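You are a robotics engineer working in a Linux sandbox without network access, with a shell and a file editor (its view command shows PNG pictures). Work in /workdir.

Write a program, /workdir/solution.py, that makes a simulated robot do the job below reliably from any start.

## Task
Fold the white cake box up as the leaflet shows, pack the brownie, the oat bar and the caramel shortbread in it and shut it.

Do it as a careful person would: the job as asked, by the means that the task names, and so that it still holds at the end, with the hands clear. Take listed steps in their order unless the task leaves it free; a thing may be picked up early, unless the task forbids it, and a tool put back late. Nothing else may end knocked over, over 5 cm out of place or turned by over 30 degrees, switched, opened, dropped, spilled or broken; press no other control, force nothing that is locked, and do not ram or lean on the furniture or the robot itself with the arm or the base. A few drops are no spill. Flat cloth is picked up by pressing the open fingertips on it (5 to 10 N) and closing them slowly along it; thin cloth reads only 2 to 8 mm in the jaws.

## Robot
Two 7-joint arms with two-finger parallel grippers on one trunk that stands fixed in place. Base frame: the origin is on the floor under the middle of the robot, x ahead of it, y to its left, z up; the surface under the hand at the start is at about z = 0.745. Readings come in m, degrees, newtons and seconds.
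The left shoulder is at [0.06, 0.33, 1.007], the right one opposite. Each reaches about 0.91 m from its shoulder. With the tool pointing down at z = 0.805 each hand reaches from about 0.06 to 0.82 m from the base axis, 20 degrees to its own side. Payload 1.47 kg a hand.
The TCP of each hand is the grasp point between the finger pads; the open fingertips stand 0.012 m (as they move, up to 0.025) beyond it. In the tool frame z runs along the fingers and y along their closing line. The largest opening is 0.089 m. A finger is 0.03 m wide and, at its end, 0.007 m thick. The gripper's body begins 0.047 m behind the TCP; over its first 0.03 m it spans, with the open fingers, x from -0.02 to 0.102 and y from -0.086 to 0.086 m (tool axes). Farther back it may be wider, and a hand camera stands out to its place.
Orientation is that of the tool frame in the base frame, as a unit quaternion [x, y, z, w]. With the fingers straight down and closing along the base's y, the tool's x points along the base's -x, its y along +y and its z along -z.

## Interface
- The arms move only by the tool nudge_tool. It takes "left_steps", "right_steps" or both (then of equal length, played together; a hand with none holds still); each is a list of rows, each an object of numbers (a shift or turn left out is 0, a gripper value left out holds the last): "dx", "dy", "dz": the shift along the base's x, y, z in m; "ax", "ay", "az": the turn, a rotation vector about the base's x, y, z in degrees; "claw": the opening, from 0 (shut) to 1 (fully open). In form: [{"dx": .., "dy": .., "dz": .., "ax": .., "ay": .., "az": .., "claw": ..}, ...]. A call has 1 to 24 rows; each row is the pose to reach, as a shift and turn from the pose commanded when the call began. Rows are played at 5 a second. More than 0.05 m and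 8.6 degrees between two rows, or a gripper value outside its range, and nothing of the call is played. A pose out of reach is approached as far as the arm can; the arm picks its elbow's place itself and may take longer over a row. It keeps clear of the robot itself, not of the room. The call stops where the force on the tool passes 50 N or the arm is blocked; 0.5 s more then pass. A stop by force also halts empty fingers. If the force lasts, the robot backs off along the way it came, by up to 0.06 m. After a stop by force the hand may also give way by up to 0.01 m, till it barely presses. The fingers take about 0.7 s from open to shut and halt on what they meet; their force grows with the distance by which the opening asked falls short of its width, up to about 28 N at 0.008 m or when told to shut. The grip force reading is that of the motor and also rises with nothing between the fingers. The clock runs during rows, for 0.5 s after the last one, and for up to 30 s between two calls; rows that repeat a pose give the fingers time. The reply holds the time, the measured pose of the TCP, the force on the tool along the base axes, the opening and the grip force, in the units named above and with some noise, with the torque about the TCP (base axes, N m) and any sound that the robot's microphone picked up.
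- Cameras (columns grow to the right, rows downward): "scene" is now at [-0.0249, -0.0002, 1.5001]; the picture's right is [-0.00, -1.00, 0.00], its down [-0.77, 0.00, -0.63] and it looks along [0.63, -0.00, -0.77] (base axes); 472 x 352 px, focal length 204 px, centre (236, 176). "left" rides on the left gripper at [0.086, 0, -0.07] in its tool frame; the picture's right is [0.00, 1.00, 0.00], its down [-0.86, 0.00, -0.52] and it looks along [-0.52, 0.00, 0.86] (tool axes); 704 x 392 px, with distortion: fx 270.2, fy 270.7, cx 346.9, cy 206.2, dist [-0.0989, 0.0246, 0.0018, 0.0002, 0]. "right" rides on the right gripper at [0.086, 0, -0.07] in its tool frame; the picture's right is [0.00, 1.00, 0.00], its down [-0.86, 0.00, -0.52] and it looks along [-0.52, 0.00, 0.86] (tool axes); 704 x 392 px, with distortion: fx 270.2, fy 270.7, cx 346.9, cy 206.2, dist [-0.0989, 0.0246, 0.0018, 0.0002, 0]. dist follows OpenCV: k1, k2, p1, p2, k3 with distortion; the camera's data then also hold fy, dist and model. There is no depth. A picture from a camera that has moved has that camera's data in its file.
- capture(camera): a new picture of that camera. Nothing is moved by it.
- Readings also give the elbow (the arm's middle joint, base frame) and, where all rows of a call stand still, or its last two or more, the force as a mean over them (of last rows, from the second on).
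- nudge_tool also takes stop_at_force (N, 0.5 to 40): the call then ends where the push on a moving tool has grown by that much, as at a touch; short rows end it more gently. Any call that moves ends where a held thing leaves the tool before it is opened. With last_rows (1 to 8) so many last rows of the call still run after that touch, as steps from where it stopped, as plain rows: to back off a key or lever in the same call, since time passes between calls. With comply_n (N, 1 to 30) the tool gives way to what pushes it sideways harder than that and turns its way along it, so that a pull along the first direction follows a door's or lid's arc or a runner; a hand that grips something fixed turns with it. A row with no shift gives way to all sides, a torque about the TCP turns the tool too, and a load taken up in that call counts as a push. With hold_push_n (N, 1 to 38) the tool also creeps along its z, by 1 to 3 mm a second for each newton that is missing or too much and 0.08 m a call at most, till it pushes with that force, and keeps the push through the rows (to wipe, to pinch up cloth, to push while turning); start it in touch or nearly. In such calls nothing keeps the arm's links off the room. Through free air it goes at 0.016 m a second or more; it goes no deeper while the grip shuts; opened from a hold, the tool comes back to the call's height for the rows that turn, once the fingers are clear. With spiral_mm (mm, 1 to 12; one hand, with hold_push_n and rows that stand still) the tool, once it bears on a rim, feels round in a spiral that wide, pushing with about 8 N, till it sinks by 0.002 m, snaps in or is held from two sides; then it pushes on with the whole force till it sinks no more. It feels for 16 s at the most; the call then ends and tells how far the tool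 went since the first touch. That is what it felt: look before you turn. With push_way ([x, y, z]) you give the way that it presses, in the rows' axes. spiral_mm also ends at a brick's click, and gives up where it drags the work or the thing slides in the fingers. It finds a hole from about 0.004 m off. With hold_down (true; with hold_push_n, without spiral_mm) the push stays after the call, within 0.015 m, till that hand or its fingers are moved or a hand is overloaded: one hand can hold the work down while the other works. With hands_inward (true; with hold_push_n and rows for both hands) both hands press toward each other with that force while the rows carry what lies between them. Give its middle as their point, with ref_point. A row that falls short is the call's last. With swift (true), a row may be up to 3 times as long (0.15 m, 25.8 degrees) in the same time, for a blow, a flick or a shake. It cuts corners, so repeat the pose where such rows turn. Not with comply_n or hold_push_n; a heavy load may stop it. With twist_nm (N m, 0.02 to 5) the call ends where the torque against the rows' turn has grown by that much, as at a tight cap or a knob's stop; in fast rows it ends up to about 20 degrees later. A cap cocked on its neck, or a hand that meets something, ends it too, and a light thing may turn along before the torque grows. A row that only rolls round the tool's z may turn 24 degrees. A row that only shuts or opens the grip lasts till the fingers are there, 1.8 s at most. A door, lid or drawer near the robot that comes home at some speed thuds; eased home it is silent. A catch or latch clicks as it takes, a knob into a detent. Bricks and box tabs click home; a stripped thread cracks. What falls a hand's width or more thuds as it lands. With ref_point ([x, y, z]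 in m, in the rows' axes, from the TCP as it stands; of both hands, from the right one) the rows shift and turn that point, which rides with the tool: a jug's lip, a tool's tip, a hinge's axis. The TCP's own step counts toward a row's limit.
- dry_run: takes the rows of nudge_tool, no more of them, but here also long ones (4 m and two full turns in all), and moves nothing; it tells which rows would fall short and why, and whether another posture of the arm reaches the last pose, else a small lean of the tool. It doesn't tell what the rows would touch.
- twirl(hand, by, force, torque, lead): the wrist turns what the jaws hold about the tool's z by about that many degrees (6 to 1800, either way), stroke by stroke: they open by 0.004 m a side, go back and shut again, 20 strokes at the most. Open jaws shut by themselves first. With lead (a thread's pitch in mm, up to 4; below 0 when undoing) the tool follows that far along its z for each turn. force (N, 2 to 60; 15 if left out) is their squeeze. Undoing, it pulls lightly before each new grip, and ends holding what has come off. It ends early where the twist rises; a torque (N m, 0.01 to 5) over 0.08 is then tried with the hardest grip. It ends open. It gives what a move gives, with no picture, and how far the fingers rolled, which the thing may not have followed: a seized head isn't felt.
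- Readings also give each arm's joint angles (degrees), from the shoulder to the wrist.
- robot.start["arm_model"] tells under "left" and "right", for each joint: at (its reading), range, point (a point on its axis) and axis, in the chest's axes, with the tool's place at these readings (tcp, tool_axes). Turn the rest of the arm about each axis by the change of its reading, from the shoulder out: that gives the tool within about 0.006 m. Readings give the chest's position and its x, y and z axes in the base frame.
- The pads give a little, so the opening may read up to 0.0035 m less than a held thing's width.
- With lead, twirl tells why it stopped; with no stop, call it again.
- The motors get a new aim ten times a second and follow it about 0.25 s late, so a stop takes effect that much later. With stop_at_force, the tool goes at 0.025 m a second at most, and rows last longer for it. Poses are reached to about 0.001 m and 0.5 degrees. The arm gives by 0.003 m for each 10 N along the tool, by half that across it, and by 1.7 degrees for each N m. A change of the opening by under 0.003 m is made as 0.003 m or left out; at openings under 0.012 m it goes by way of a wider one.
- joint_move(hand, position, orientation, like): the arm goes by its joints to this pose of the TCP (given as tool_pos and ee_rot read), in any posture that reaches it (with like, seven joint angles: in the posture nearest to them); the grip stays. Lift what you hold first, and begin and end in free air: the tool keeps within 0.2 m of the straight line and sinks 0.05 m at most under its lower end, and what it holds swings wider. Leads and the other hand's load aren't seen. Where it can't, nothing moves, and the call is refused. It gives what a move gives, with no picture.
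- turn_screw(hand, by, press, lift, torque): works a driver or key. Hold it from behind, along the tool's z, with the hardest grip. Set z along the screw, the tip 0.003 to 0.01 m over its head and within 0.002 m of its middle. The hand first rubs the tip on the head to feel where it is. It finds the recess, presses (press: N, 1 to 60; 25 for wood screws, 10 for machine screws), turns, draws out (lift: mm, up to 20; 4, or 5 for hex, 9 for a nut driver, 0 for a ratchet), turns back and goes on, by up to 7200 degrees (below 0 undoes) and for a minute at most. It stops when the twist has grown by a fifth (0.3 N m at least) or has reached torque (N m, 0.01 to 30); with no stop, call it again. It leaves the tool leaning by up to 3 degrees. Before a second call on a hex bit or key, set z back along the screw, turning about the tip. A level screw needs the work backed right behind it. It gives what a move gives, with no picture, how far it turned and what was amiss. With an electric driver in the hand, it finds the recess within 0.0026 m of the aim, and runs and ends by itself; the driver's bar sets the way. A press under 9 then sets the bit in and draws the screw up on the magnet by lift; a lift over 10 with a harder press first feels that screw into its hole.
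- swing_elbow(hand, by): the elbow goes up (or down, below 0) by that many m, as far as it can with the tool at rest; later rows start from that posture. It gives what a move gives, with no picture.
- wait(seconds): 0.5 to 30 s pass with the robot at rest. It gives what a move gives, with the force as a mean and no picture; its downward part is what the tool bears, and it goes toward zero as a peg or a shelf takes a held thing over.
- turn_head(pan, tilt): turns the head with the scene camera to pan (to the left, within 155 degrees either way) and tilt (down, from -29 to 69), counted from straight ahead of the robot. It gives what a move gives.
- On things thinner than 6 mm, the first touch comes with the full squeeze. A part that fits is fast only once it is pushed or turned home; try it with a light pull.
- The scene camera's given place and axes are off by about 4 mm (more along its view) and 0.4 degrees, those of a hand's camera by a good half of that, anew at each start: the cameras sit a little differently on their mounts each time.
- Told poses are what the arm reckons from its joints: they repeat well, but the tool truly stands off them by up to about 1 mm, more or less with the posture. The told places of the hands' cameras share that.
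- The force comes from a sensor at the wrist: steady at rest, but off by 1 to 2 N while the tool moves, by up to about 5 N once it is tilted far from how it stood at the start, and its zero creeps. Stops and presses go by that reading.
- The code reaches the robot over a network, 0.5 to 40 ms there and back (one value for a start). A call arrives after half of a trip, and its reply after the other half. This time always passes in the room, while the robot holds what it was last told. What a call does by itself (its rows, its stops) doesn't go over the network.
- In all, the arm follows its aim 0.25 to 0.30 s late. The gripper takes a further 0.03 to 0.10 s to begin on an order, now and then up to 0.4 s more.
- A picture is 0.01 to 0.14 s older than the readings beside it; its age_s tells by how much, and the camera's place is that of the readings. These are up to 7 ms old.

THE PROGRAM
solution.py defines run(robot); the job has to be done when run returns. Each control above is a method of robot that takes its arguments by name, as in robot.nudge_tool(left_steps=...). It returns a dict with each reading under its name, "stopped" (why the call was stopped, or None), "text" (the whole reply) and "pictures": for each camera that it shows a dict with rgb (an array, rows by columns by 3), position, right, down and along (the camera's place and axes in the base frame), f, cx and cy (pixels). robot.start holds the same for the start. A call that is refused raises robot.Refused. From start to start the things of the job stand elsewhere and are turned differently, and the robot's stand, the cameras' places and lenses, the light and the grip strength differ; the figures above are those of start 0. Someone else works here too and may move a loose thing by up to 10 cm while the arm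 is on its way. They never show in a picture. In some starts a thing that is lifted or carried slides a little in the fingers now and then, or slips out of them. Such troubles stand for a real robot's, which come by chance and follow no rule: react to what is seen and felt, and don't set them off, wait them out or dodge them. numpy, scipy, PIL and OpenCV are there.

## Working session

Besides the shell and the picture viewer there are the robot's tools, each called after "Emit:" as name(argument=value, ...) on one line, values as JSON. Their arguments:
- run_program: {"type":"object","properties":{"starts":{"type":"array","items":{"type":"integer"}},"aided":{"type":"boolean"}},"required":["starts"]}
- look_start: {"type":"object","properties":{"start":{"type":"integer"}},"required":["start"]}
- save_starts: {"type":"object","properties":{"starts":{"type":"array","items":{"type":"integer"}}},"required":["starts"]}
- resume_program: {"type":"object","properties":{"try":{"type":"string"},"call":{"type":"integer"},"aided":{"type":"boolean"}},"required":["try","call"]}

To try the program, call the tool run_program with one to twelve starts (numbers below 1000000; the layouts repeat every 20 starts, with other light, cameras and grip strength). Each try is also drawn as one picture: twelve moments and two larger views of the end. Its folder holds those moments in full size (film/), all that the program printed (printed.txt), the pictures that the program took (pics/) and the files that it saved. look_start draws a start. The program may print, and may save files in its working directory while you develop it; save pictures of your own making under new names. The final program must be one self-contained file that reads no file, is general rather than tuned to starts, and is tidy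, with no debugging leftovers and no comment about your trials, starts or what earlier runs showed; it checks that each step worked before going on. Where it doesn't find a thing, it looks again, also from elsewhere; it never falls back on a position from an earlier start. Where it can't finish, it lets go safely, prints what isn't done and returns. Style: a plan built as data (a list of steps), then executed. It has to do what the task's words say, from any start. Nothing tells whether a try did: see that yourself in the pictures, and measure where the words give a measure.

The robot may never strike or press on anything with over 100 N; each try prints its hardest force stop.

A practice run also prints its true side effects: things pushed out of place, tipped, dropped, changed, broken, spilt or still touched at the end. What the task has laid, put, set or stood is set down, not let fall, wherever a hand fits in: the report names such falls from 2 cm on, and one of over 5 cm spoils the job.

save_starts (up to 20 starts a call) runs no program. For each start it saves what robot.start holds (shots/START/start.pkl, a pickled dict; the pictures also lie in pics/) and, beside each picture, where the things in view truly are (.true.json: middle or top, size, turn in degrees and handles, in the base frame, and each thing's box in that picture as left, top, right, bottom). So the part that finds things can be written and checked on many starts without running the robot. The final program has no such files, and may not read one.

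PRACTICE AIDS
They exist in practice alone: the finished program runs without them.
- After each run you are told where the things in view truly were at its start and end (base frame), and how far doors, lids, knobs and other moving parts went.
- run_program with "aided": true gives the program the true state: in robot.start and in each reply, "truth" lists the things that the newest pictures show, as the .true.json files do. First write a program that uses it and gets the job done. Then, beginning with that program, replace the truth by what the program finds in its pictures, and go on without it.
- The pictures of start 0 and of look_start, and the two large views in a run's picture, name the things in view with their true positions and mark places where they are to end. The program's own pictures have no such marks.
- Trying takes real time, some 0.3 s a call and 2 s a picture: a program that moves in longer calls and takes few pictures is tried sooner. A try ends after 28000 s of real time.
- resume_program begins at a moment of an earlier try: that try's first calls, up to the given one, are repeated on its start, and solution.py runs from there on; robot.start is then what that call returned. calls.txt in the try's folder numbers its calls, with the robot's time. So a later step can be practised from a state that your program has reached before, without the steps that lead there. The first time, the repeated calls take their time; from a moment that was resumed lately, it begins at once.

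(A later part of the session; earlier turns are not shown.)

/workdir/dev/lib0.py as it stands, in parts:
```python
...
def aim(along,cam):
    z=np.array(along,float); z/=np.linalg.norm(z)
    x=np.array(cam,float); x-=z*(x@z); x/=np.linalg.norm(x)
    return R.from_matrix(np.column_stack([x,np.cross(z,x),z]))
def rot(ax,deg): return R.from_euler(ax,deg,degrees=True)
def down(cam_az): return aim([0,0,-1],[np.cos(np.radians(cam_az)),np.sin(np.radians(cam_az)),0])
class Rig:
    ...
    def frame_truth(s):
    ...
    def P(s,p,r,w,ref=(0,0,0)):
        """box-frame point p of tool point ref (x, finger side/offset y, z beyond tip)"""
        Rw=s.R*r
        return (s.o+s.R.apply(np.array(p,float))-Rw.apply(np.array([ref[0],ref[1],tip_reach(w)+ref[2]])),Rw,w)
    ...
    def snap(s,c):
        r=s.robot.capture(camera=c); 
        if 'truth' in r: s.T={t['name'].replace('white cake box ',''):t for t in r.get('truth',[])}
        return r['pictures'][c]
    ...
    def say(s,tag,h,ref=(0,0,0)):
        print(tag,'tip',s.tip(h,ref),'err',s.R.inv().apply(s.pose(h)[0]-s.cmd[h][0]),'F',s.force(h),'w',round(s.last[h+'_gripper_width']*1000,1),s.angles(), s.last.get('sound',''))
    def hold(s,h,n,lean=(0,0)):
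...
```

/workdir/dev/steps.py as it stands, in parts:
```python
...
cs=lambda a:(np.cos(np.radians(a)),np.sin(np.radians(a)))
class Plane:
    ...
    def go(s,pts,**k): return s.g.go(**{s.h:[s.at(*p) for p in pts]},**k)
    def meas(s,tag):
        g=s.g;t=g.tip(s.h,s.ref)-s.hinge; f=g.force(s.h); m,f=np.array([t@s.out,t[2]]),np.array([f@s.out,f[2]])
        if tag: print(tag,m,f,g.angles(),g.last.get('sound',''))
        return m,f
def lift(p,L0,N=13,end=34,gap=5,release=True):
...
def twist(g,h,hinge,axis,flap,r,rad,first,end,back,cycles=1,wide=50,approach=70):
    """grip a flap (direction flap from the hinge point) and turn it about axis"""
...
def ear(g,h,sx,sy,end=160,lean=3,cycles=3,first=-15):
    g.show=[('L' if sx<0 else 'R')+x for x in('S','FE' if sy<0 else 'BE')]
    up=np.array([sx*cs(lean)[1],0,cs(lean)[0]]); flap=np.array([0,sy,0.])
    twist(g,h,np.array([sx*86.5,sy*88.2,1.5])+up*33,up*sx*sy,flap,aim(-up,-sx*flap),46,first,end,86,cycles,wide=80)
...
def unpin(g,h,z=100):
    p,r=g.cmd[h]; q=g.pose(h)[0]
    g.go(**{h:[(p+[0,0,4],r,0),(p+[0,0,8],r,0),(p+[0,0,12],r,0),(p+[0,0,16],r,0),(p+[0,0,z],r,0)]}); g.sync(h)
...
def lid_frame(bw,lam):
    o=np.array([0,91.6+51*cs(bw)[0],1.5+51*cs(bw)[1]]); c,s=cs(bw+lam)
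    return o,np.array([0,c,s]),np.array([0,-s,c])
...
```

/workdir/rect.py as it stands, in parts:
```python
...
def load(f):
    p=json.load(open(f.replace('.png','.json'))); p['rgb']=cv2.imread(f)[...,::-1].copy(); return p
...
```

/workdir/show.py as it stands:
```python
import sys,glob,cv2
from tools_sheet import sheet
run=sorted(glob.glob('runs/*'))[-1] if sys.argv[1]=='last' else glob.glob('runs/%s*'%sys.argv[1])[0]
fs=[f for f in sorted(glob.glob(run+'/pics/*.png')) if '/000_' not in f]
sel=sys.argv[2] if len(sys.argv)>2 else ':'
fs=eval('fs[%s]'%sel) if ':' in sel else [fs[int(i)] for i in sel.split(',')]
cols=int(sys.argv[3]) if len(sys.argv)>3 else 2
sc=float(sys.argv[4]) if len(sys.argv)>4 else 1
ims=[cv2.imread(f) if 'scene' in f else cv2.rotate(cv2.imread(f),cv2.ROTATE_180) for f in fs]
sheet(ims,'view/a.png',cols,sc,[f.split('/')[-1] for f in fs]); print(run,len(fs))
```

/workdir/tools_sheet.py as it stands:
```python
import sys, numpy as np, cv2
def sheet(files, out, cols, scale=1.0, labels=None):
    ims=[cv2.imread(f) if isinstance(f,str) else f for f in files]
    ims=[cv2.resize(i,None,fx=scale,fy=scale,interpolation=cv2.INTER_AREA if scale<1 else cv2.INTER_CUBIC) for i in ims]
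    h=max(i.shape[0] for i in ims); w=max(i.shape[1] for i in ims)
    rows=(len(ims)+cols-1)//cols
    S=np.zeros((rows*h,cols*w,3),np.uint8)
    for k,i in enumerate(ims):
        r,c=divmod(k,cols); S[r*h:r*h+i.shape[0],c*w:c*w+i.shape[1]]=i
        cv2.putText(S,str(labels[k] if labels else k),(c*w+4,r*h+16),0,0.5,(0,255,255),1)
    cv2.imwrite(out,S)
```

Emit:
resume_program(try="035_start2", call=170, aided=true)

```text
start 2: the program ran to its end; ended at 375 s after 25 calls; force stops 0; side effects: cake box is still touched; picture: runs/037_start2/film.png
truly, at the start (base frame, m): white cake box middle [0.518, 0.152, 0.746], turned -1.0 degrees; brownie middle [0.614, -0.191, 0.765], turned 131.0 degrees; white cake box inside top [0.518, 0.153, 0.748], turned -1.0 degrees; oat bar middle [0.542, -0.245, 0.764], turned 124.0 degrees; caramel shortbread middle [0.469, -0.298, 0.764], turned 129.0 degrees; white cake box left side middle [0.406, 0.154, 0.746], turned to 0.0 degrees (shut 90.0, open 0.0); white cake box left front ear middle [0.403, 0.036, 0.746], turned to -0.0 degrees (shut 90.0, open 0.0); white cake box front wall middle [0.515, 0.034, 0.746], turned to -0.0 degrees (shut 90.0, open 0.0); white cake box wall top middle [0.515, 0.005, 0.746], turned to -0.0 degrees (shut 90.0, open 0.0); white cake box inner wall middle [0.514, -0.023, 0.746], turned to 0.0 degrees (shut 90.0, open 0.0); white cake box left back ear middle [0.408, 0.271, 0.746], turned to 0.0 degrees (shut 90.0, open 0.0); white cake box back wall middle [0.52, 0.269, 0.746], turned to -0.0 degrees (shut 90.0, open 0.0); white cake box right side middle [0.63, 0.149, 0.746], turned to 0.0 degrees (shut 90.0, open 0.0); serving slate middle [0.542,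 -0.245, 0.749], turned 127.0 degrees; white cake box right front ear middle [0.627, 0.032, 0.746], turned to -0.0 degrees (shut 90.0, open 0.0); white cake box right back ear middle [0.632, 0.266, 0.746], turned to 0.0 degrees (shut 90.0, open 0.0)
truly, at the end (base frame, m): white cake box middle [0.512, 0.154, 0.746], turned 0.0 degrees; brownie middle [0.614, -0.191, 0.765], turned 131.0 degrees; white cake box inside top [0.512, 0.156, 0.748], turned 0.0 degrees; oat bar middle [0.542, -0.245, 0.764], turned 124.0 degrees; caramel shortbread middle [0.469, -0.298, 0.764], turned 129.0 degrees; white cake box inner wall middle [0.511, 0.069, 0.774], turned to 106.1 degrees (shut 90.0, open 0.0); white cake box right side middle [0.599, 0.153, 0.772], turned to 88.3 degrees (shut 90.0, open 0.0); white cake box front wall middle [0.511, 0.062, 0.772], turned to 89.8 degrees (shut 90.0, open 0.0); white cake box wall top middle [0.511, 0.066, 0.799], turned to 72.7 degrees (shut 90.0, open 0.0); white cake box left side middle [0.424, 0.155, 0.772], turned to 88.3 degrees (shut 90.0, open 0.0); white cake box right front ear middle [0.569, 0.065, 0.773], turned to 89.9 degrees (shut 90.0, open 0.0); white cake box right back ear middle [0.572, 0.249, 0.773], turned to 76.0 degrees (shut 90.0, open 0.0); white cake box left back ear middle [0.453, 0.25, 0.773], turned to 75.5 degrees (shut 90.0, open 0.0); white cake box back wall middle [0.513, 0.271, 0.748], turned to 4.7 degrees (shut 90.0, open 0.0); white cake box lid flap middle [0.514, 0.461, 0.854], turned to 0.5 degrees (shut 90.0, open 0.0); white cake box lid middle [0.513, 0.37, 0.797], turned to 27.5 degrees (shut 90.0, open 0.0)
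truly, parts that move: white cake box left side turns from 90 (shut) to 0 (open) degrees: 0 at the start, 0 to 90.3 on the way, 88.3 at the end; white cake box left front ear turns from 90 (shut) to 0 (open) degrees: -0 at the start, -0 to -0 on the way, -0 at the end; white cake box front wall turns from 90 (shut) to 0 (open) degrees: -0 at the start, -0 to 89.8 on the way, 89.8 at the end; white cake box wall top turns from 90 (shut) to 0 (open) degrees: -0 at the start, -0 to 79.1 on the way, 72.7 at the end; white cake box inner wall turns from 90 (shut) to 0 (open) degrees: 0 at the start, 0 to 106.1 on the way, 106.1 at the end; white cake box left back ear turns from 90 (shut) to 0 (open) degrees: 0 at the start, 0 to 80.2 on the way, 75.5 at the end; white cake box back wall turns from 90 (shut) to 0 (open) degrees: -0 at the start, -0 to 25.4 on the way, 4.7 at the end; white cake box right side turns from 90 (shut) to 0 (open) degrees: 0 at the start, 0 to 89 on the way, 88.3 at the end
frame [512.4 151.  745. ] -0.17
loaded 2 [215.9  -0.1] [9.  0.8] LBE=76 RBE=76 | [0 0 1] 0 t0 
arc [201.4  80.6] [10.5  3. ] BW=4 LBE=76 lid=17 LF=4 RBE=76 | [0 0 1] 0 t0 
30 [187.8 107.2] [7.7 3.5] BW=1 LBE=76 lid=28 LF=4 RBE=76 | [0 0 1] 0 t0 
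38 [171.3 132.7] [5.7 3.5] LBE=76 lid=37 LF=4 RBE=76 | [0 0 1] 0 t0 
42 [162.3 143.4] [4.6 3. ] LBE=76 lid=40 LF=4 RBE=76 | [0 0 1] 0 t0 
free [231.2 129.5] [0.3 0.1] LBE=76 lid=12 LF=1 RBE=76 | [0 0 1] 0 t0 
before tip [ -0.4 378.8  82.5] err [-0.4  0.3  0. ] F [0.2 0.1 1.3] w 60.0 LBE=76 lid=12 LF=1 RBE=76 | [0 0 1] 0 t0 
gripped tip [  0.3 330.8  48.8] err [ 0.3  0.2 -0.2] F [-0.8  2.1  1.7] w 6.7 LBE=75 lid=14 LF=9 RBE=76 | [0 0 1] 0 t0 
  NOTE ['stopped in row 4 (left hand): the held thing left the tool; the commanded pose is now the measured one']
bw (5, 10, 15, 20) tip [  0.3 307.8 124. ] err [ 0.1 -0.3 -0.3] F [1.7 1.  0.6] w 2.9 BW=7 LBE=75 lid=28 LF=0 RBE=76 | [0 0 1] 0 t0 
bw (30, 40, 50) tip [ -1.3 218.1 213.6] err [-1.4 -1.  -1.7] F [ 0.8 -2.6 -9.7] w 3.2 BW=19 LBE=77 lid=47 LF=-5 RBE=77 | [0 3 5] 0 t2 
bw (60, 70, 80, 88) tip [ -0.3  63.3 249.7] err [-0.3  2.8  1.2] F [-0.7  4.6 -9.1] w 3.5 BW=24 LBE=79 lid=78 LF=-8 RBE=79 | [ 0  2 17] 0 t10 
back tip [  0.5 234.7 202.9] err [ 0.5 -0.8  2. ] F [-0.1 -1.7 -2.7] w 3.2 BW=25 LBE=80 lid=38 LF=-5 RBE=80 | [0 3 1] 0 t0 
free tip [ -0.7 267.1 249.7] err [-0.6 -0.4  0.2] F [0.3 0.5 0.6] w 40.0 BW=5 LBE=76 lid=28 LF=0 RBE=76 | [0 3 1] 0 t0
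```

```bash
cd /workdir && for r in 031 033 034 035; do echo "== $r"; sed -n '/^def lid_frame/,$p;/^def roll2/,$p' runs/${r}_start2/solution.py | uniq | tail -n 45; sed -n '/^def run/,$p' runs/${r}_start2/solution.py | tail -30; done 2>/dev/null | cut -c1-220 | head -150; tail -n 50 runs/034_start2/calls.txt | cut -c1-150
```

```text
== 031
def roll2(g,h,X,bend=50):
    def at(din,dout,z,r=down(0)): return g.P([X,-91.5-(din+dout)/2,z],r,dout-din)
    def push(fw,b,rho=35):
        q=51.2*np.array(cs(fw))+6.6*np.array(cs(fw+10))+rho*np.array(cs(fw+b))+1.5*np.array(cs(fw+b-90))+[0,1.5]
        return at(q[0]+7,q[0]+67,q[1])
    g.go(**{h:[at(55,115,120),at(55,115,78)]})
    g.go(**{h:[push(fw,bend) for fw in (50,60,70,80,90)]+[push(90,b) for b in (65,75)]+[at(-36,16,61)]},step=6); g.say('level',h)
    for part in ((10,20,30),(40,50,60),(70,80,90)):
        g.go(**{h:[at(-(2+6*psi/90)-36*c,np.interp(psi,(10,30),(12,1.5)),60-6*psi/90-36*s) for psi in part for c,s in[cs(psi)]]},step=2); g.say(f'psi {part}',h)
    P=at(-8.1,1.5,18); g.go(**{h:[(P[0],P[1],0)]*3}); g.say('pinch',h)
def run(robot):
    g=Rig(robot); g.snap('left'); g.snap('right'); g.frame_truth(); g.w['right']=0; g.w['left']=0
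    h='left'; g.show=('FW','WT','IW','LS','RS')
    roll2(g,'right',35)
    unpin(g,'left',80); g.say('unpinned',h)
    p,r=g.cmd['right']; g.go(right=[(p,r,11)]*3); g.say('loose','right'); print(g.last['right_grasp_force'])
    r=rot('y',-5)*rot('x',-20)*down(90)
    g.go(left=[g.P([-50,0,85],r,0),g.P([-50,-82,80],r,0)]); g.say('above',h); g.snap('left'); g.snap('scene')
    g.go(left=[g.P([-50,-82,58],r,0)],step=3)
    for n in (15,22,29,36): g.hold(h,n)
    p,rr=g.cmd['right']; g.go(right=[(p,rr,0)]*3); g.say('pinch','right'); g.snap('left')
    unpin(g,'left',40); g.go(left=[g.P([-50,60,100],r,0)]); g.say('off',h)
    g.go(right=[(p,rr,w) for w in (12,16,20,30,40)]); g.say('open','right')
    g.go(right=[(p+[0,0,100],rr,70)]); g.snap('right'); g.say('free','right')
def run(robot):
    g=Rig(robot); g.snap('left'); g.snap('right'); g.frame_truth(); g.w['right']=0; g.w['left']=0
    h='left'; g.show=('FW','WT','IW','LS','RS')
    roll2(g,'right',35)
    unpin(g,'left',80); g.say('unpinned',h)
    p,r=g.cmd['right']; g.go(right=[(p,r,11)]*3); g.say('loose','right'); print(g.last['right_grasp_force'])
    r=rot('y',-5)*rot('x',-20)*down(90)
    g.go(left=[g.P([-50,0,85],r,0),g.P([-50,-82,80],r,0)]); g.say('above',h); g.snap('left'); g.snap('scene')
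    g.go(left=[g.P([-50,-82,58],r,0)],step=3)
    for n in (15,22,29,36): g.hold(h,n)
    p,rr=g.cmd['right']; g.go(right=[(p,rr,0)]*3); g.say('pinch','right'); g.snap('left')
    unpin(g,'left',40); g.go(left=[g.P([-50,60,100],r,0)]); g.say('off',h)
    g.go(right=[(p,rr,w) for w in (12,16,20,30,40)]); g.say('open','right')
    g.go(right=[(p+[0,0,100],rr,70)]); g.snap('right'); g.say('free','right')
== 033
def run(robot):
    g=Rig(robot); g.snap('left'); g.snap('right'); g.frame_truth(); g.w['right']=11; g.w['left']=0
    h='left'; g.show=('FW','WT','IW','LS','RS')
    def sayr(t): g.say(t,'right'); print('    grip',g.last['right_grasp_force'])
    r=rot('y',-15)*rot('x',-20)*down(90); rr=rot('y',12)*down(0)
    g.go(left=[g.P([-55,-82,80],r,0)]); g.say('above',h)
    sayr('start')
    g.go(right=[g.P([35,-88.5,19],down(0),16),g.P([38,-88.5,13],rr,16)],step=2); sayr('low')
    p,rr=g.cmd['right']; g.go(right=[(p,rr,0)]*3); sayr('pinch'); g.snap('left')
    g.go(left=[g.P([-55,-82,60],r,0)],step=3); g.say('near',h)
    for n in (15,25,35): g.hold(h,n)
    g.snap('left')
    for w in (3,6):
        g.go(right=[(p,rr,w)]*3); sayr(f'w {w}')
    unpin(g,'left',40); g.go(left=[g.P([-50,60,100],r,0)]); g.say('off',h)
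    g.go(right=[(p,rr,w) for w in (12,16,20,30,40)]); g.say('open','right')
    g.go(right=[(p+[0,0,100],rr,70)]); g.snap('right'); g.say('free','right')
== 034
def run(robot):
    g=Rig(robot); g.snap('left'); g.snap('right'); g.frame_truth(); g.w['right']=70; g.w['left']=0
    h='left'
    g.go(left=[g.P([-100,130,120],down(110),0)],right=[g.P([30,-88,120],down(-90),0)])
    pin(g,'right',(30,-60),22,push=(0,2),lean=3)
    ear(g,h,-1,1,150,1,1,-25)
    g.go(left=[g.P([50,130,120],down(-110),0)])
    ear(g,h,1,1,150,1,1,-25)
    g.go(left=[g.P([0,380,100],down(90),0)]); g.snap(h); g.frame_truth()
    g.hold('right',24,(0,5))
    g.show=None
    r=rot('x',1.5)*down(90)
    lift(Plane(g,h,(10,316.5),(0,1),r,0,(-15,0,0)),44.5,N=11,end=45)
    p=Plane(g,h,(10,91.6),(0,1),r,0,(-15,0,0))
    p.go([(275,2),(264,2)],step=4); p.meas('under')
    for part in ((7,10,14),(20,30),(40,50,60),(70,80,90),(100,)):
        p.go([(262*cs(a)[0],262*cs(a)[1]-12) for a in part],step=15); p.meas(f'arc {part}')
    p.go([(262*cs(a)[0],262*cs(a)[1]-12) for a in range(90,40,-10)]+[(220,200),(220,280)],step=25); p.meas('free'); g.snap(h); g.snap('scene'); g.snap('right'); print(g.angles())
== 035
def lid_frame(bw,lam):
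    o=np.array([0,91.6+51*cs(bw)[0],1.5+51*cs(bw)[1]]); c,s=cs(bw+lam)
    return o,np.array([0,c,s]),np.array([0,-s,c])
def pin2(g,h,xy,r,n=22,push=(0,0)):
    g.go(**{h:[g.P([*xy,100],r,0),g.P([*xy,15],r,0)]})
    g.go(**{h:[g.P([*xy,6],r,0)]},step=2); g.hold(h,n,push); g.snap(h); g.frame_truth()
def run(robot):
    g=Rig(robot); g.snap('left'); g.snap('right'); g.frame_truth(); g.w['right']=0; g.w['left']=0
    h='left'; g.show=('BW','lid','LF','LBE','RBE')
    unpin(g,'right',100)
    pin2(g,'right',(0,0),rot('x',20)*down(0),24,(0,5))
    r=rot('x',1.5)*down(90)
    p=Plane(g,h,(0,142.6),(0,1),r,0,(-15,0,0)); L=218.5
    lift(p,L,N=9,end=22)
    p.go([(L+6,2),(L-3,2)],step=4); p.meas('under')
    for part in ((8,12,16,20),(25,30,35),(45,55)):
        p.go([(L*cs(a)[0]+1.5*cs(a)[1]-2.5,L*cs(a)[1]-14) for a in part],step=10); p.meas(f'arc {part}')
    p.go([(L*cs(a)[0]+3,L*cs(a)[1]-14) for a in (45,35,25)]+[(L+10,80),(L+10,160)],step=25); p.meas('free')
    g.snap(h); lam=g.T['lid']['now']
    def at(bw,lam,tuck,w,rad=22,pull=0):
        o,e,n=lid_frame(bw,lam); t=e*cs(tuck)[0]+n*cs(tuck)[1]
        return g.P(o+e*(174+pull)+t*rad,aim(-t,[1,0,0]),w)
    g.go(left=[at(0,lam,0,60,80)]); g.say('before',h); g.snap(h)
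    g.go(left=[at(0,lam,0,60)]+[at(0,lam,0,w) for w in(45,30,15,3,0,0)]); g.say('gripped',h)
    for part in ((5,10,15,20),(30,40,50),(60,70,80,88)):
        g.go(left=[at(b,lam,-b/8,0,pull=1.5) for b in part]); g.say(f'bw {part}',h)
    g.go(left=[at(b,lam,0,0) for b in (80,70,60,50,45)]); g.say('back',h)
    g.go(left=[at(45,lam,0,w) for w in(10,20,40)]+[at(45,lam,0,40,80)]); g.say('free',h); g.snap(h); g.snap('scene'); g.snap('right')
def run(robot):
    g=Rig(robot); g.snap('left'); g.snap('right'); g.frame_truth(); g.w['right']=0; g.w['left']=0
    h='left'; g.show=('BW','lid','LF','LBE','RBE')
    unpin(g,'right',100)
    pin2(g,'right',(0,0),rot('x',20)*down(0),24,(0,5))
    r=rot('x',1.5)*down(90)
    p=Plane(g,h,(0,142.6),(0,1),r,0,(-15,0,0)); L=218.5
    lift(p,L,N=9,end=22)
    p.go([(L+6,2),(L-3,2)],step=4); p.meas('under')
    for part in ((8,12,16,20),(25,30,35),(45,55)):
        p.go([(L*cs(a)[0]+1.5*cs(a)[1]-2.5,L*cs(a)[1]-14) for a in part],step=10); p.meas(f'arc {part}')
    p.go([(L*cs(a)[0]+3,L*cs(a)[1]-14) for a in (45,35,25)]+[(L+10,80),(L+10,160)],step=25); p.meas('free')
    g.snap(h); lam=g.T['lid']['now']
    def at(bw,lam,tuck,w,rad=22,pull=0):
        o,e,n=lid_frame(bw,lam); t=e*cs(tuck)[0]+n*cs(tuck)[1]
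        return g.P(o+e*(174+pull)+t*rad,aim(-t,[1,0,0]),w)
    g.go(left=[at(0,lam,0,60,80)]); g.say('before',h); g.snap(h)
    g.go(left=[at(0,lam,0,60)]+[at(0,lam,0,w) for w in(45,30,15,3,0,0)]); g.say('gripped',h)
    for part in ((5,10,15,20),(30,40,50),(60,70,80,88)):
        g.go(left=[at(b,lam,-b/8,0,pull=1.5) for b in part]); g.say(f'bw {part}',h)
    g.go(left=[at(b,lam,0,0) for b in (80,70,60,50,45)]); g.say('back',h)
    g.go(left=[at(45,lam,0,w) for w in(10,20,40)]+[at(45,lam,0,40,80)]); g.say('free',h); g.snap(h); g.snap('scene'); g.snap('right')
128 261.2 s nudge_tool
129 261.2 s capture
130 262.3 s nudge_tool
131 263.4 s nudge_tool
132 265.0 s nudge_tool
133 266.5 s nudge_tool
134 268.4 s nudge_tool
135 269.6 s nudge_tool
136 269.6 s capture
137 269.6 s capture
138 269.6 s capture
139 272.6 s nudge_tool
140 274.1 s nudge_tool
141 275.4 s nudge_tool
142 277.1 s nudge_tool
143 278.7 s nudge_tool
144 280.2 s nudge_tool
145 280.2 s capture
146 281.4 s nudge_tool
147 283.7 s nudge_tool
148 288.6 s nudge_tool
149 290.9 s nudge_tool
150 292.9 s nudge_tool
151 296.4 s nudge_tool
152 297.9 s nudge_tool
153 309.4 s nudge_tool
154 312.1 s nudge_tool
155 315.0 s nudge_tool
156 317.3 s nudge_tool
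157 319.1 s nudge_tool
158 322.2 s nudge_tool
159 322.2 s capture
160 323.9 s nudge_tool
161 325.5 s nudge_tool
162 326.6 s nudge_tool
163 328.3 s nudge_tool
164 330.2 s nudge_tool
165 331.9 s nudge_tool
166 334.9 s nudge_tool
167 336.4 s nudge_tool
168 338.5 s nudge_tool
169 340.1 s nudge_tool
170 341.8 s nudge_tool
171 344.9 s nudge_tool
172 347.8 s nudge_tool
173 349.1 s nudge_tool
174 353.1 s nudge_tool
175 353.1 s capture
176 353.1 s capture
177 353.1 s capture
```

```bash
cd /workdir && cat >> dev/steps.py <<'EOF'
def pin2(g,h,xy,r,n=22,push=(0,0)):
    g.go(**{h:[g.P([*xy,100],r,0),g.P([*xy,15],r,0)]})
    g.go(**{h:[g.P([*xy,6],r,0)]},step=2); g.hold(h,n,push); g.snap(h); g.frame_truth()
EOF
python3 - <<'EOF'
s=open('/workdir/dev/steps.py').read()
i=s.index('def pin2'); j=s.index('def pin2',i+5)
open('/workdir/dev/steps.py','w').write(s[:j])
EOF
cat > dev/e5.py <<'EOF'
def run(robot):
    g=Rig(robot); g.snap('left'); g.snap('right'); g.frame_truth(); g.w['right']=0; g.w['left']=0
    h='left'
    ear(g,h,-1,1,160,1,4,-25)
    g.go(left=[g.P([50,130,120],down(-110),0)])
    ear(g,h,1,1,160,1,4,-25)
    g.go(left=[g.P([0,380,100],down(90),0)])
    unpin(g,'right',100)
    pin2(g,'right',(0,0),rot('x',20)*down(0),24,(0,5))
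    g.show=('BW','lid','LF','LBE','RBE')
    r=rot('x',1.5)*down(90)
    p=Plane(g,h,(0,142.6),(0,1),r,0,(-15,0,0)); L=218.5
    L=lift(p,L,N=9,end=22,release=False)
    pt=lambda a,d,dz:((L-d)*cs(a)[0],(L-d)*cs(a)[1]+dz)
    p.go([pt(26,5,0),pt(30,4,0),pt(34,3,0),pt(38,2,0),pt(42,0,-2)],step=10); p.meas('42')
    p.go([pt(a,-3,-6) for a in (36,28,20)]+[(L+15,60),(L+15,130)],step=25); p.meas('free')
    g.snap(h); lam=g.T['lid']['now']; assert lam>10
    def at(bw,lam,tuck,w,rad=22,pull=0):
        o,e,n=lid_frame(bw,lam); t=e*cs(tuck)[0]+n*cs(tuck)[1]
        return g.P(o+e*(174+pull)+t*rad,aim(-t,[1,0,0]),w)
    t0=30-lam
    g.go(left=[at(0,lam,t0,60,80)]); g.say('before',h); g.snap(h)
    g.go(left=[at(0,lam,t0,60)]+[at(0,lam,t0,w) for w in(45,30,15,3,0,0)]); g.say('gripped',h)
    for part in ((5,10,15,20),(30,40,50),(60,70,80,88)):
        g.go(left=[at(b,lam,max(0,t0-b),0,pull=3) for b in part]); g.say(f'bw {part}',h)
    g.go(left=[at(b,lam,0,0) for b in (80,70,60,50,45)]); g.say('back',h)
    g.go(left=[at(45,lam,0,w) for w in(10,20,40)]+[at(45,lam,0,40,80)]); g.say('free',h); g.snap(h); g.snap('scene'); g.snap('right')
EOF
cat dev/lib0.py dev/steps.py dev/e5.py > solution.py
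```

```text
(no output)
```

Emit:
resume_program(try="034_start2", call=145, aided=true)

```text
start 2: the program ran to its end; ended at 402 s after 54 calls; force stops 0; side effects: cake box is still touched; picture: runs/038_start2/film.png
truly, at the start (base frame, m): white cake box middle [0.518, 0.152, 0.746], turned -1.0 degrees; brownie middle [0.614, -0.191, 0.765], turned 131.0 degrees; white cake box inside top [0.518, 0.153, 0.748], turned -1.0 degrees; oat bar middle [0.542, -0.245, 0.764], turned 124.0 degrees; caramel shortbread middle [0.469, -0.298, 0.764], turned 129.0 degrees; white cake box left side middle [0.406, 0.154, 0.746], turned to 0.0 degrees (shut 90.0, open 0.0); white cake box left front ear middle [0.403, 0.036, 0.746], turned to -0.0 degrees (shut 90.0, open 0.0); white cake box front wall middle [0.515, 0.034, 0.746], turned to -0.0 degrees (shut 90.0, open 0.0); white cake box wall top middle [0.515, 0.005, 0.746], turned to -0.0 degrees (shut 90.0, open 0.0); white cake box inner wall middle [0.514, -0.023, 0.746], turned to 0.0 degrees (shut 90.0, open 0.0); white cake box left back ear middle [0.408, 0.271, 0.746], turned to 0.0 degrees (shut 90.0, open 0.0); white cake box back wall middle [0.52, 0.269, 0.746], turned to -0.0 degrees (shut 90.0, open 0.0); white cake box right side middle [0.63, 0.149, 0.746], turned to 0.0 degrees (shut 90.0, open 0.0); serving slate middle [0.542, -0.245, 0.749], turned 127.0 degrees; white cake box right front ear middle [0.627, 0.032, 0.746], turned to -0.0 degrees (shut 90.0, open 0.0); white cake box right back ear middle [0.632, 0.266, 0.746], turned to 0.0 degrees (shut 90.0, open 0.0)
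truly, at the end (base frame, m): white cake box middle [0.51, 0.154, 0.746], turned 0.0 degrees; brownie middle [0.614, -0.191, 0.765], turned 131.0 degrees; white cake box inside top [0.51, 0.156, 0.748], turned 0.0 degrees; oat bar middle [0.542, -0.245, 0.764], turned 124.0 degrees; caramel shortbread middle [0.469, -0.298, 0.764], turned 129.0 degrees; white cake box inner wall middle [0.51, 0.07, 0.774], turned to 100.9 degrees (shut 90.0, open 0.0); white cake box right side middle [0.598, 0.154, 0.772], turned to 88.7 degrees (shut 90.0, open 0.0); white cake box front wall middle [0.51, 0.062, 0.772], turned to 89.6 degrees (shut 90.0, open 0.0); white cake box wall top middle [0.51, 0.066, 0.798], turned to 78.2 degrees (shut 90.0, open 0.0); white cake box left side middle [0.424, 0.154, 0.772], turned to 90.2 degrees (shut 90.0, open 0.0); white cake box right front ear middle [0.568, 0.066, 0.773], turned to 89.6 degrees (shut 90.0, open 0.0); white cake box right back ear middle [0.569, 0.243, 0.773], turned to 88.3 degrees (shut 90.0, open 0.0); white cake box left back ear middle [0.453, 0.243, 0.772], turned to 88.4 degrees (shut 90.0, open 0.0); white cake box back wall middle [0.511, 0.27, 0.756], turned to 21.9 degrees (shut 90.0, open 0.0); white cake box lid flap middle [0.511, 0.455, 0.873], turned to -0.1 degrees (shut 90.0, open 0.0); white cake box lid middle [0.511, 0.365, 0.813], turned to 11.9 degrees (shut 90.0, open 0.0)
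truly, parts that move: white cake box left side turns from 90 (shut) to 0 (open) degrees: 0 at the start, 0 to 90.4 on the way, 90.2 at the end; white cake box left front ear turns from 90 (shut) to 0 (open) degrees: -0 at the start, -0 to 89.6 on the way, 89.6 at the end; white cake box front wall turns from 90 (shut) to 0 (open) degrees: -0 at the start, -0 to 89.6 on the way, 89.6 at the end; white cake box wall top turns from 90 (shut) to 0 (open) degrees: -0 at the start, -0 to 79.7 on the way, 78.2 at the end; white cake box inner wall turns from 90 (shut) to 0 (open) degrees: 0 at the start, 0 to 100.9 on the way, 100.9 at the end; white cake box left back ear turns from 90 (shut) to 0 (open) degrees: 0 at the start, -39.7 to 156.8 on the way, 88.4 at the end; white cake box back wall turns from 90 (shut) to 0 (open) degrees: -0 at the start, -0.6 to 75.9 on the way, 21.9 at the end; white cake box right side turns from 90 (shut) to 0 (open) degrees: 0 at the start, 0 to 88.9 on the way, 88.7 at the end
t0 
twist tip [-69.6  47.2  35.3] err [1.4 2.2 0.8] F [3.4 3.3 1.3] w 3.5 LBE=157 LS=89 | [-2  1  2] 0 t0 
twist tip [-69.5  46.4  35.1] err [1.6 1.5 0.7] F [2.5 3.3 0.5] w 4.1 LBE=157 LS=89 | [-1  1  2] 0 t0 
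twist tip [-69.8  46.2  35.4] err [1.4 1.2 0.9] F [2.4 3.3 1. ] w 3.5 LBE=157 LS=90 | [-2  1  2] 0 t0 
free tip [-43.5  90.8 104.2] err [-1.1 -0.7 -1.1] F [-0.1  0.3  0.2] w 24.1 LBE=87 LS=90 | [-2  1  1] 0 t0 
gripped tip [105.8 129.3  34.5] err [-0.9 -0.6  0.7] F [-0.8  2.1  2.3] w 4.3 RBE=-29 RS=89 | [-2  2  1] 0 t0 
  NOTE ['stopped in row 7 (left hand): the held thing left the tool; the commanded pose is now the measured one']
twist tip [67.1 51.7 33.4] err [-4.1  6.4 -1. ] F [-10.4  11.    4. ] w 4.1 RBE=155 RS=88 | [-2  1  1] 1 t0 
twist tip [67.2 51.  33.6] err [-4.   5.6 -0.9] F [-8.5 10.6  3.9] w 3.5 RBE=155 RS=88 | [-2  1  1] 1 t0 
twist tip [67.7 50.4 33.7] err [-3.4  5.1 -0.8] F [-8.4 10.1  3.6] w 3.5 RBE=156 RS=88 | [-2  1  1] 1 t0 
twist tip [67.7 49.9 33.7] err [-3.5  4.7 -0.8] F [-7.1 10.3  3.2] w 3.5 RBE=156 RS=88 | [-1  1  1] 0 t0 
free tip [ 42.9  91.3 106. ] err [ 0.3 -0.1  0.7] F [0.1 0.3 0.3] w 24.1 RBE=86 RS=89 | [-1  1  1] 0 t0 
 hold 2 tip [2.9 3.2 3.5] err [ 2.6  2.8 -2.7] F [-0.7 -4.8 24.4] w 0.0 RBE=86 RS=89 | [-3  4  1] 0 t0 
frame [510.5 152.6 745. ] -0.19
loaded 2 [215.9   0. ] [8.7 1.1] LBE=87 RBE=86 | [0 0 1] 0 t0 
arc [201.7  79.5] [11.2  3.4] BW=4 LBE=87 lid=17 LF=4 RBE=86 | [ 0 -1  1] 0 t0 
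42 [162.6 143.1] [3.9 2.3] BW=2 LBE=87 lid=38 LF=4 RBE=86 | [ 0 -1  1] 0 t0 
free [231.2 130. ] [ 0.3 -0.1] LBE=87 lid=10 LF=1 RBE=86 | [ 0 -1  1] 0 t0 
before tip [ -0.6 383.4  73.2] err [-0.7  0.3  0. ] F [-0.   0.5  0.7] w 60.3 LBE=87 lid=10 LF=1 RBE=86 | [0 0 1] 0 t0 
gripped tip [  0.2 333.   44.1] err [0.3 0.7 0. ] F [-0.5  0.5  1.3] w 5.5 LBE=87 lid=12 LF=10 RBE=86 | [0 0 1] 0 t0 
bw (5, 10, 15, 20) tip [ -0.3 307.  117.5] err [-0.2 -3.8 -2.3] F [ 1.2 -4.2 -2.7] w 3.2 BW=13 LBE=87 lid=19 LF=-1 RBE=86 | [0 0 1] 0 t0 
bw (30, 40, 50) tip [ -0.6 220.5 210.8] err [-0.6 -1.7 -2.8] F [ 0.2 -2.6 -5.4] w 3.2 BW=43 LBE=87 lid=20 LF=-2 RBE=86 | [-1  1  1] 0 t0 
bw (60, 70, 80, 88) tip [  0.5  64.4 249.5] err [0.3 0.4 0.4] F [ 2.   0.9 -1.9] w 3.2 BW=76 LBE=89 lid=26 LF=-2 RBE=88 | [0 1 1] 0 t0 
back tip [  0.2 240.6 201.6] err [0.1 2.1 2.7] F [-0.6  2.5  3.5] w 3.2 BW=31 LBE=88 lid=28 LF=-2 RBE=88 | [0 1 1] 0 t0 
free tip [ -0.  271.6 246. ] err [-0.1  0.  -0.9] F [0.3 0.2 0.5] w 40.0 BW=22 LBE=88 lid=12 RBE=88 | [-1  1  1] 0 t0
```

```bash
cd /workdir
tail -n 14 runs/038_start2/calls.txt; python3 show.py last -3: 2
```

```text
186 378.8 s nudge_tool
187 381.6 s nudge_tool
188 381.6 s capture
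189 385.1 s nudge_tool
190 385.1 s capture
191 392.7 s nudge_tool
192 394.0 s nudge_tool
193 395.7 s nudge_tool
194 397.9 s nudge_tool
195 400.2 s nudge_tool
196 402.3 s nudge_tool
197 402.4 s capture
198 402.4 s capture
199 402.4 s capture
runs/038_start2 3
```

View /workdir/view/a.png

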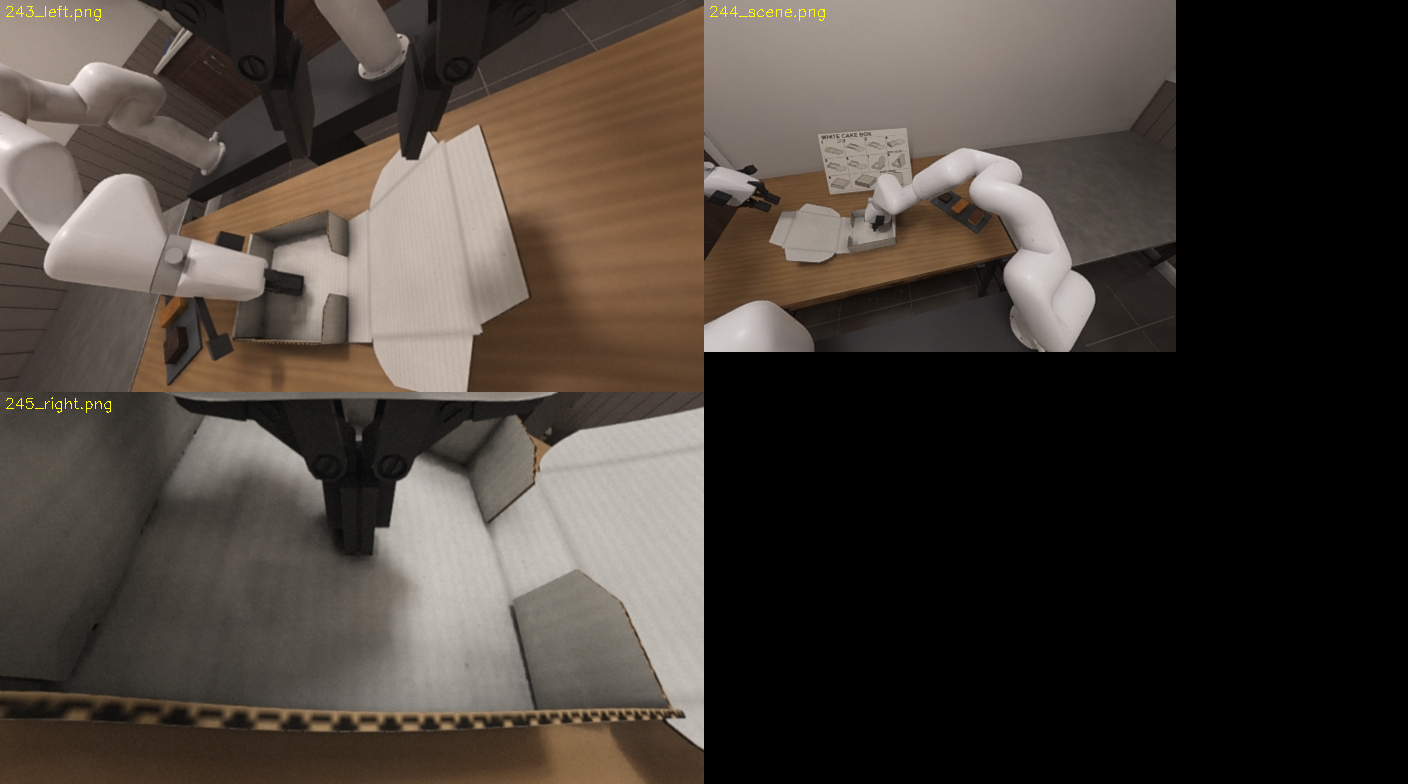

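```bash
cd /workdir && cat >> dev/steps.py <<'EOF'
def wing(g,h,sx,bw,lam,end=157,cycles=4,tilt=30,rad=38,s0=138):
    g.show=('BW','lid','LF','LLW' if sx<0 else 'RLW')
    o,e,n=lid_frame(bw,lam); flap=np.array([sx,0,0.])
    r=aim(-(e*cs(tilt)[0]+flap*cs(tilt)[1]),[1,0,0])
    twist(g,h,o+e*s0+flap*81.7,np.cross(flap,n),flap,r,rad,0,end,86,cycles,wide=60)
def tuck_at(g,bw,lam,tuck,w,rad=22,pull=0):
    o,e,n=lid_frame(bw,lam); t=e*cs(tuck)[0]+n*cs(tuck)[1]
    return g.P(o+e*(174+pull)+t*rad,aim(-t,[1,0,0]),w)
EOF
cat > dev/e5.py <<'EOF'
def run(robot):
    g=Rig(robot); g.snap('left'); g.snap('right'); g.frame_truth(); g.w['right']=0; g.w['left']=0
    h='left'; g.show=('BW','lid','LF')
    at=lambda *a,**k:tuck_at(g,*a,**k)
    g.go(left=[at(92,12,0,0,pull=3),at(97,14,0,0,pull=3)]); g.say('up',h)
    g.go(left=[at(b,14,0,0) for b in (90,80,70,60,50,42)]); g.say('back',h)
    g.go(left=[at(42,14,0,w) for w in(10,20,40,60)]+[at(42,14,0,60,80)]); g.say('free',h); g.snap(h)
    for sx in (1,-1):
        bw,lam=g.T['back wall']['now'],g.T['lid']['now']
        wing(g,h,sx,bw,lam); g.snap(h)
        if sx>0:
            o,e,n=lid_frame(bw,lam)
            g.go(left=[g.P(o+e*270+[40,0,0]+n*30,aim(-e,n+[1,0,0]),60),g.P(o+e*270+[-100,0,0],aim(-e,[1,0,0]),60)]); g.snap(h)
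    g.snap('scene'); g.snap('right')
EOF
cat dev/lib0.py dev/steps.py dev/e5.py > solution.py
```

```text
(no output)
```

Emit:
resume_program(try="038_start2", call=194, aided=true)

```text
start 2: the program crashed; ended at 406 s after 7 calls; force stops 0; side effects: cake box is still touched; picture: runs/039_start2/film.png
truly, at the start (base frame, m): white cake box middle [0.518, 0.152, 0.746], turned -1.0 degrees; brownie middle [0.614, -0.191, 0.765], turned 131.0 degrees; white cake box inside top [0.518, 0.153, 0.748], turned -1.0 degrees; oat bar middle [0.542, -0.245, 0.764], turned 124.0 degrees; caramel shortbread middle [0.469, -0.298, 0.764], turned 129.0 degrees; white cake box left side middle [0.406, 0.154, 0.746], turned to 0.0 degrees (shut 90.0, open 0.0); white cake box left front ear middle [0.403, 0.036, 0.746], turned to -0.0 degrees (shut 90.0, open 0.0); white cake box front wall middle [0.515, 0.034, 0.746], turned to -0.0 degrees (shut 90.0, open 0.0); white cake box wall top middle [0.515, 0.005, 0.746], turned to -0.0 degrees (shut 90.0, open 0.0); white cake box inner wall middle [0.514, -0.023, 0.746], turned to 0.0 degrees (shut 90.0, open 0.0); white cake box left back ear middle [0.408, 0.271, 0.746], turned to 0.0 degrees (shut 90.0, open 0.0); white cake box back wall middle [0.52, 0.269, 0.746], turned to -0.0 degrees (shut 90.0, open 0.0); white cake box right side middle [0.63, 0.149, 0.746], turned to 0.0 degrees (shut 90.0, open 0.0); serving slate middle [0.542, -0.245, 0.749], turned 127.0 degrees; white cake box right front ear middle [0.627, 0.032, 0.746], turned to -0.0 degrees (shut 90.0, open 0.0); white cake box right back ear middle [0.632, 0.266, 0.746], turned to 0.0 degrees (shut 90.0, open 0.0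)
truly, at the end (base frame, m): white cake box middle [0.51, 0.154, 0.746], turned 0.0 degrees; brownie middle [0.614, -0.191, 0.765], turned 131.0 degrees; white cake box inside top [0.51, 0.156, 0.748], turned 0.0 degrees; oat bar middle [0.542, -0.245, 0.764], turned 124.0 degrees; caramel shortbread middle [0.469, -0.298, 0.764], turned 129.0 degrees; white cake box inner wall middle [0.51, 0.07, 0.774], turned to 100.9 degrees (shut 90.0, open 0.0); white cake box right side middle [0.598, 0.154, 0.772], turned to 88.7 degrees (shut 90.0, open 0.0); white cake box front wall middle [0.51, 0.062, 0.772], turned to 89.6 degrees (shut 90.0, open 0.0); white cake box wall top middle [0.51, 0.066, 0.798], turned to 78.2 degrees (shut 90.0, open 0.0); white cake box left side middle [0.424, 0.154, 0.772], turned to 90.2 degrees (shut 90.0, open 0.0); white cake box right front ear middle [0.568, 0.066, 0.773], turned to 89.6 degrees (shut 90.0, open 0.0); white cake box right back ear middle [0.569, 0.243, 0.773], turned to 88.3 degrees (shut 90.0, open 0.0); white cake box lid flap middle [0.511, 0.44, 0.895], turned to -0.5 degrees (shut 90.0, open 0.0); white cake box left back ear middle [0.453, 0.243, 0.772], turned to 88.4 degrees (shut 90.0, open 0.0); white cake box back wall middle [0.511, 0.269, 0.758], turned to 27.4 degrees (shut 90.0, open 0.0); white cake box right lid wing middle [0.613, 0.36, 0.828], turned to 0.0 degrees (shut 90.0, open 0.0)
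truly, parts that move: white cake box left side turns from 90 (shut) to 0 (open) degrees: 0 at the start, 0 to 90.4 on the way, 90.2 at the end; white cake box left front ear turns from 90 (shut) to 0 (open) degrees: -0 at the start, -0 to -0 on the way, -0 at the end; white cake box front wall turns from 90 (shut) to 0 (open) degrees: -0 at the start, -0 to 89.6 on the way, 89.6 at the end; white cake box wall top turns from 90 (shut) to 0 (open) degrees: -0 at the start, -0 to 79.7 on the way, 78.2 at the end; white cake box inner wall turns from 90 (shut) to 0 (open) degrees: 0 at the start, 0 to 100.9 on the way, 100.9 at the end; white cake box left back ear turns from 90 (shut) to 0 (open) degrees: 0 at the start, -39.7 to 156.8 on the way, 88.4 at the end; white cake box back wall turns from 90 (shut) to 0 (open) degrees: -0 at the start, -0.6 to 86.1 on the way, 27.4 at the end; white cake box right side turns from 90 (shut) to 0 (open) degrees: 0 at the start, 0 to 88.9 on the way, 88.7 at the end
frame [510.6 154.2 745. ] -0.17
up tip [  0.4  14.1 238.4] err [ 0.5 -0.   0.8] F [ 2.2  1.  -0.3] w 3.2 BW=86 lid=28 LF=-2 | [-1  0  1] 0 t0 
back tip [ -0.1 240.2 200.4] err [-0.   1.2  2.5] F [1.  2.8 3.2] w 3.2 BW=30 lid=29 LF=-2 | [-1  0  1] 0 t0 
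free tip [ -1.2 271.3 245.3] err [-1.  -0.2 -1. ] F [-0.   0.3  0.3] w 60.3 BW=27 lid=13 LF=-0 | [-1  0  1] 0 t0 
  NOTE ['left hand out of reach, approached as far as the arm can: row 4 (row 4: the arm is stretched; short by 0.008 m and 1.0 degrees)']
Traceback (most recent call last):
  File "solution.py", line 232, in run
    wing(g,h,sx,bw,lam); g.snap(h)
    ~~~~^^^^^^^^^^^^^^^
  File "solution.py", line 219, in wing
    twist(g,h,o+e*s0+flap*81.7,np.cross(flap,n),flap,r,rad,0,end,86,cycles,wide=60)
    ~~~~~^^^^^^^^^^^^^^^^^^^^^^^^^^^^^^^^^^^^^^^^^^^^^^^^^^^^^^^^^^^^^^^^^^^^^^^^^^
  File "solution.py", line 163, in twist
    g.go(**{h:[at(first,wide,approach),at(first,wide)]})
    ~~~~^^^^^^^^^^^^^^^^^^^^^^^^^^^^^^^^^^^^^^^^^^^^^^^^
  File "solution.py", line 67, in go
    if any('short' in l or 'reach' in l for l in extra): raise RuntimeError(extra)
                                                         ^^^^^^^^^^^^^^^^^^^^^^^^^
RuntimeError: ['left hand out of reach, approached as far as the arm can: row 4 (row 4: the arm is stretched; short by 0.008 m and 1.0 degrees)']
```

```bash
cd /workdir && python3 - <<'EOF'
import pickle,numpy as np
np.set_printoptions(precision=4,suppress=True)
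s=pickle.load(open('shots/2/start.pkl','rb'))
print(s.keys())
for h in('left','right'):
    m=s['arm_model'][h]
    print(h,type(m), m.keys() if isinstance(m,dict) else len(m))
    print(m)
for i in range(20):
    s=pickle.load(open(f'shots/{i}/start.pkl','rb')); print(i,s['chest position'],s['chest axes'][0],s['left_tool_pos'],s['right_tool_pos'])
EOF
```

```text
dict_keys(['stopped', 'text', 't', 'left_tool_pos', 'left_ee_rot', 'left_force', 'left_moment', 'left_gripper_width', 'left_grasp_force', 'left_joint angles', 'left_elbow', 'right_tool_pos', 'right_ee_rot', 'right_force', 'right_moment', 'right_gripper_width', 'right_grasp_force', 'right_joint angles', 'right_elbow', 'chest position', 'chest axes', 'head pan, tilt', 'pictures', 'arm_model'])
left <class 'dict'> dict_keys(['at', 'range', 'point', 'axis', 'slides', 'tcp', 'tool_axes'])
{'at': [26.91, -4.02, 2.99, 119.0, 0.22, 65.02, -150.18], 'range': [[-175.0, 175.0], [-116.0, 118.0], [-175.0, 175.0], [-3.0, 181.0], [-175.0, 175.0], [-95.0, 178.0], [-175.0, 175.0]], 'point': [[0.06, 0.33, 0.0], [0.06, 0.33, 0.0], [0.0417, 0.3393, 0.2923], [0.0871, 0.3132, 0.296], [0.3847, 0.1424, 0.2215], [0.3847, 0.1424, 0.2215], [0.4507, 0.1046, 0.1245]], 'axis': [[0.0, 0.0, -1.0], [0.4525, 0.8918, 0.0], [0.0625, -0.0317, -0.9975], [0.4984, 0.867, 0.0037], [-0.7866, 0.4504, 0.4224], [0.497, 0.8678, 0.0002], [-0.0001, -0.0002, 1.0]], 'slides': [False, False, False, False, False, False, False], 'tcp': [0.4507, 0.1047, -0.0253], 'tool_axes': [[-1.0, -0.0003, -0.0001], [-0.0003, 1.0, 0.0002], [0.0001, 0.0002, -1.0]]}
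right <class 'dict'> dict_keys(['at', 'range', 'point', 'axis', 'slides', 'tcp', 'tool_axes'])
{'at': [79.75, -32.12, -48.69, 126.67, -24.22, 77.02, -138.44], 'range': [[-175.0, 175.0], [-116.0, 118.0], [-175.0, 175.0], [-3.0, 181.0], [-175.0, 175.0], [-95.0, 178.0], [-175.0, 175.0]], 'point': [[0.06, -0.33, 0.0], [0.06, -0.33, 0.0], [0.0323, -0.4833, 0.2482], [0.0763, -0.4614, 0.2666], [0.359, -0.2532, 0.2587], [0.359, -0.2532, 0.2587], [0.4159, -0.2028, 0.1617]], 'axis': [[0.0, 0.0, 1.0], [-0.984, 0.1779, 0.0], [-0.0946, -0.5232, 0.847], [-0.5364, 0.7435, 0.3993], [0.7292, 0.6465, -0.2243], [-0.6635, 0.7482, -0.0004], [0.0006, -0.0001, -1.0]], 'slides': [False, False, False, False, False, False, False], 'tcp': [0.416, -0.2028, 0.0119], 'tool_axes': [[-1.0, -0.0002, -0.0006], [-0.0002, 1.0, -0.0001], [0.0006, -0.0001, -1.0]]}
0 [0.0002, 0.0001, 1.0071] [1.0, 0.0004, 0.0] [0.3716, 0.124, 1.0806] [0.4306, -0.316, 1.019]
1 [-0.0001, 0.0001, 1.0071] [1.0, 0.0004, 0.0] [0.4154, 0.2048, 1.0555] [0.4254, -0.1837, 1.0508]
2 [-0.0, -0.0002, 1.007] [1.0, 0.0004, 0.0] [0.4507, 0.105, 0.9818] [0.4162, -0.2026, 1.019]
3 [-0.0002, 0.0001, 1.007] [1.0, 0.0, 0.0] [0.4412, 0.1395, 0.9991] [0.5474, -0.3575, 0.9799]
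4 [0.0001, 0.0001, 1.0071] [1.0, 0.0004, 0.0] [0.4215, 0.1905, 1.0748] [0.4144, -0.206, 1.0727]
5 [-0.0, 0.0, 1.0072] [1.0, 0.0004, 0.0] [0.4316, 0.1675, 1.0044] [0.4316, -0.1679, 1.0103]
6 [-0.0001, 0.0001, 1.007] [1.0, 0.0004, 0.0] [0.3801, 0.0942, 1.061] [0.42, -0.2764, 1.0546]
7 [-0.0001, -0.0002, 1.007] [1.0, 0.0004, 0.0] [0.4315, 0.1656, 1.0749] [0.4172, -0.2016, 1.0305]
8 [-0.0001, 0.0, 1.007] [1.0, 0.0, 0.0] [0.451, 0.104, 1.0047] [0.5498, -0.3301, 0.9664]
9 [-0.0001, 0.0002, 1.007] [1.0, 0.0004, 0.0] [0.3884, 0.048, 1.0843] [0.4662, -0.3302, 1.0359]
10 [-0.0001, 0.0, 1.0071] [1.0, 0.0, 0.0] [0.4934, 0.023, 1.0282] [0.3816, -0.3311, 0.9889]
11 [-0.0001, 0.0, 1.007] [1.0, 0.0004, 0.0] [0.4804, 0.2335, 0.9932] [0.4436, -0.6754, 0.9906]
12 [0.0002, 0.0, 1.0069] [1.0, 0.0004, 0.0] [0.4607, 0.0421, 1.0198] [0.4981, -0.3675, 0.9943]
13 [0.0001, 0.0001, 1.007] [1.0, 0.0004, 0.0] [0.4465, 0.1211, 0.9955] [0.5421, -0.2804, 1.0148]
14 [-0.0001, 0.0002, 1.007] [1.0, 0.0004, 0.0] [0.4248, 0.1839, 1.0021] [0.4463, -0.2162, 1.0658]
15 [0.0, 0.0001, 1.0069] [1.0, 0.0004, 0.0] [0.3778, 0.1031, 1.0739] [0.4076, -0.219, 1.0875]
16 [-0.0001, -0.0002, 1.0069] [1.0, 0.0004, 0.0] [0.3785, 0.1006, 1.0646] [0.3896, -0.2493, 1.0876]
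17 [0.0, 0.0001, 1.007] [1.0, 0.0004, 0.0] [0.4196, 0.1953, 1.0729] [0.4351, -0.1571, 1.0517]
18 [0.0001, -0.0001, 1.007] [1.0, 0.0004, 0.0] [0.4541, 0.0867, 1.0524] [0.5334, -0.2786, 1.0169]
19 [0.0001, 0.0001, 1.0072] [1.0, 0.0, 0.0] [0.4546, 0.2565, 1.0868] [0.4456, -0.1233, 1.0371]
```

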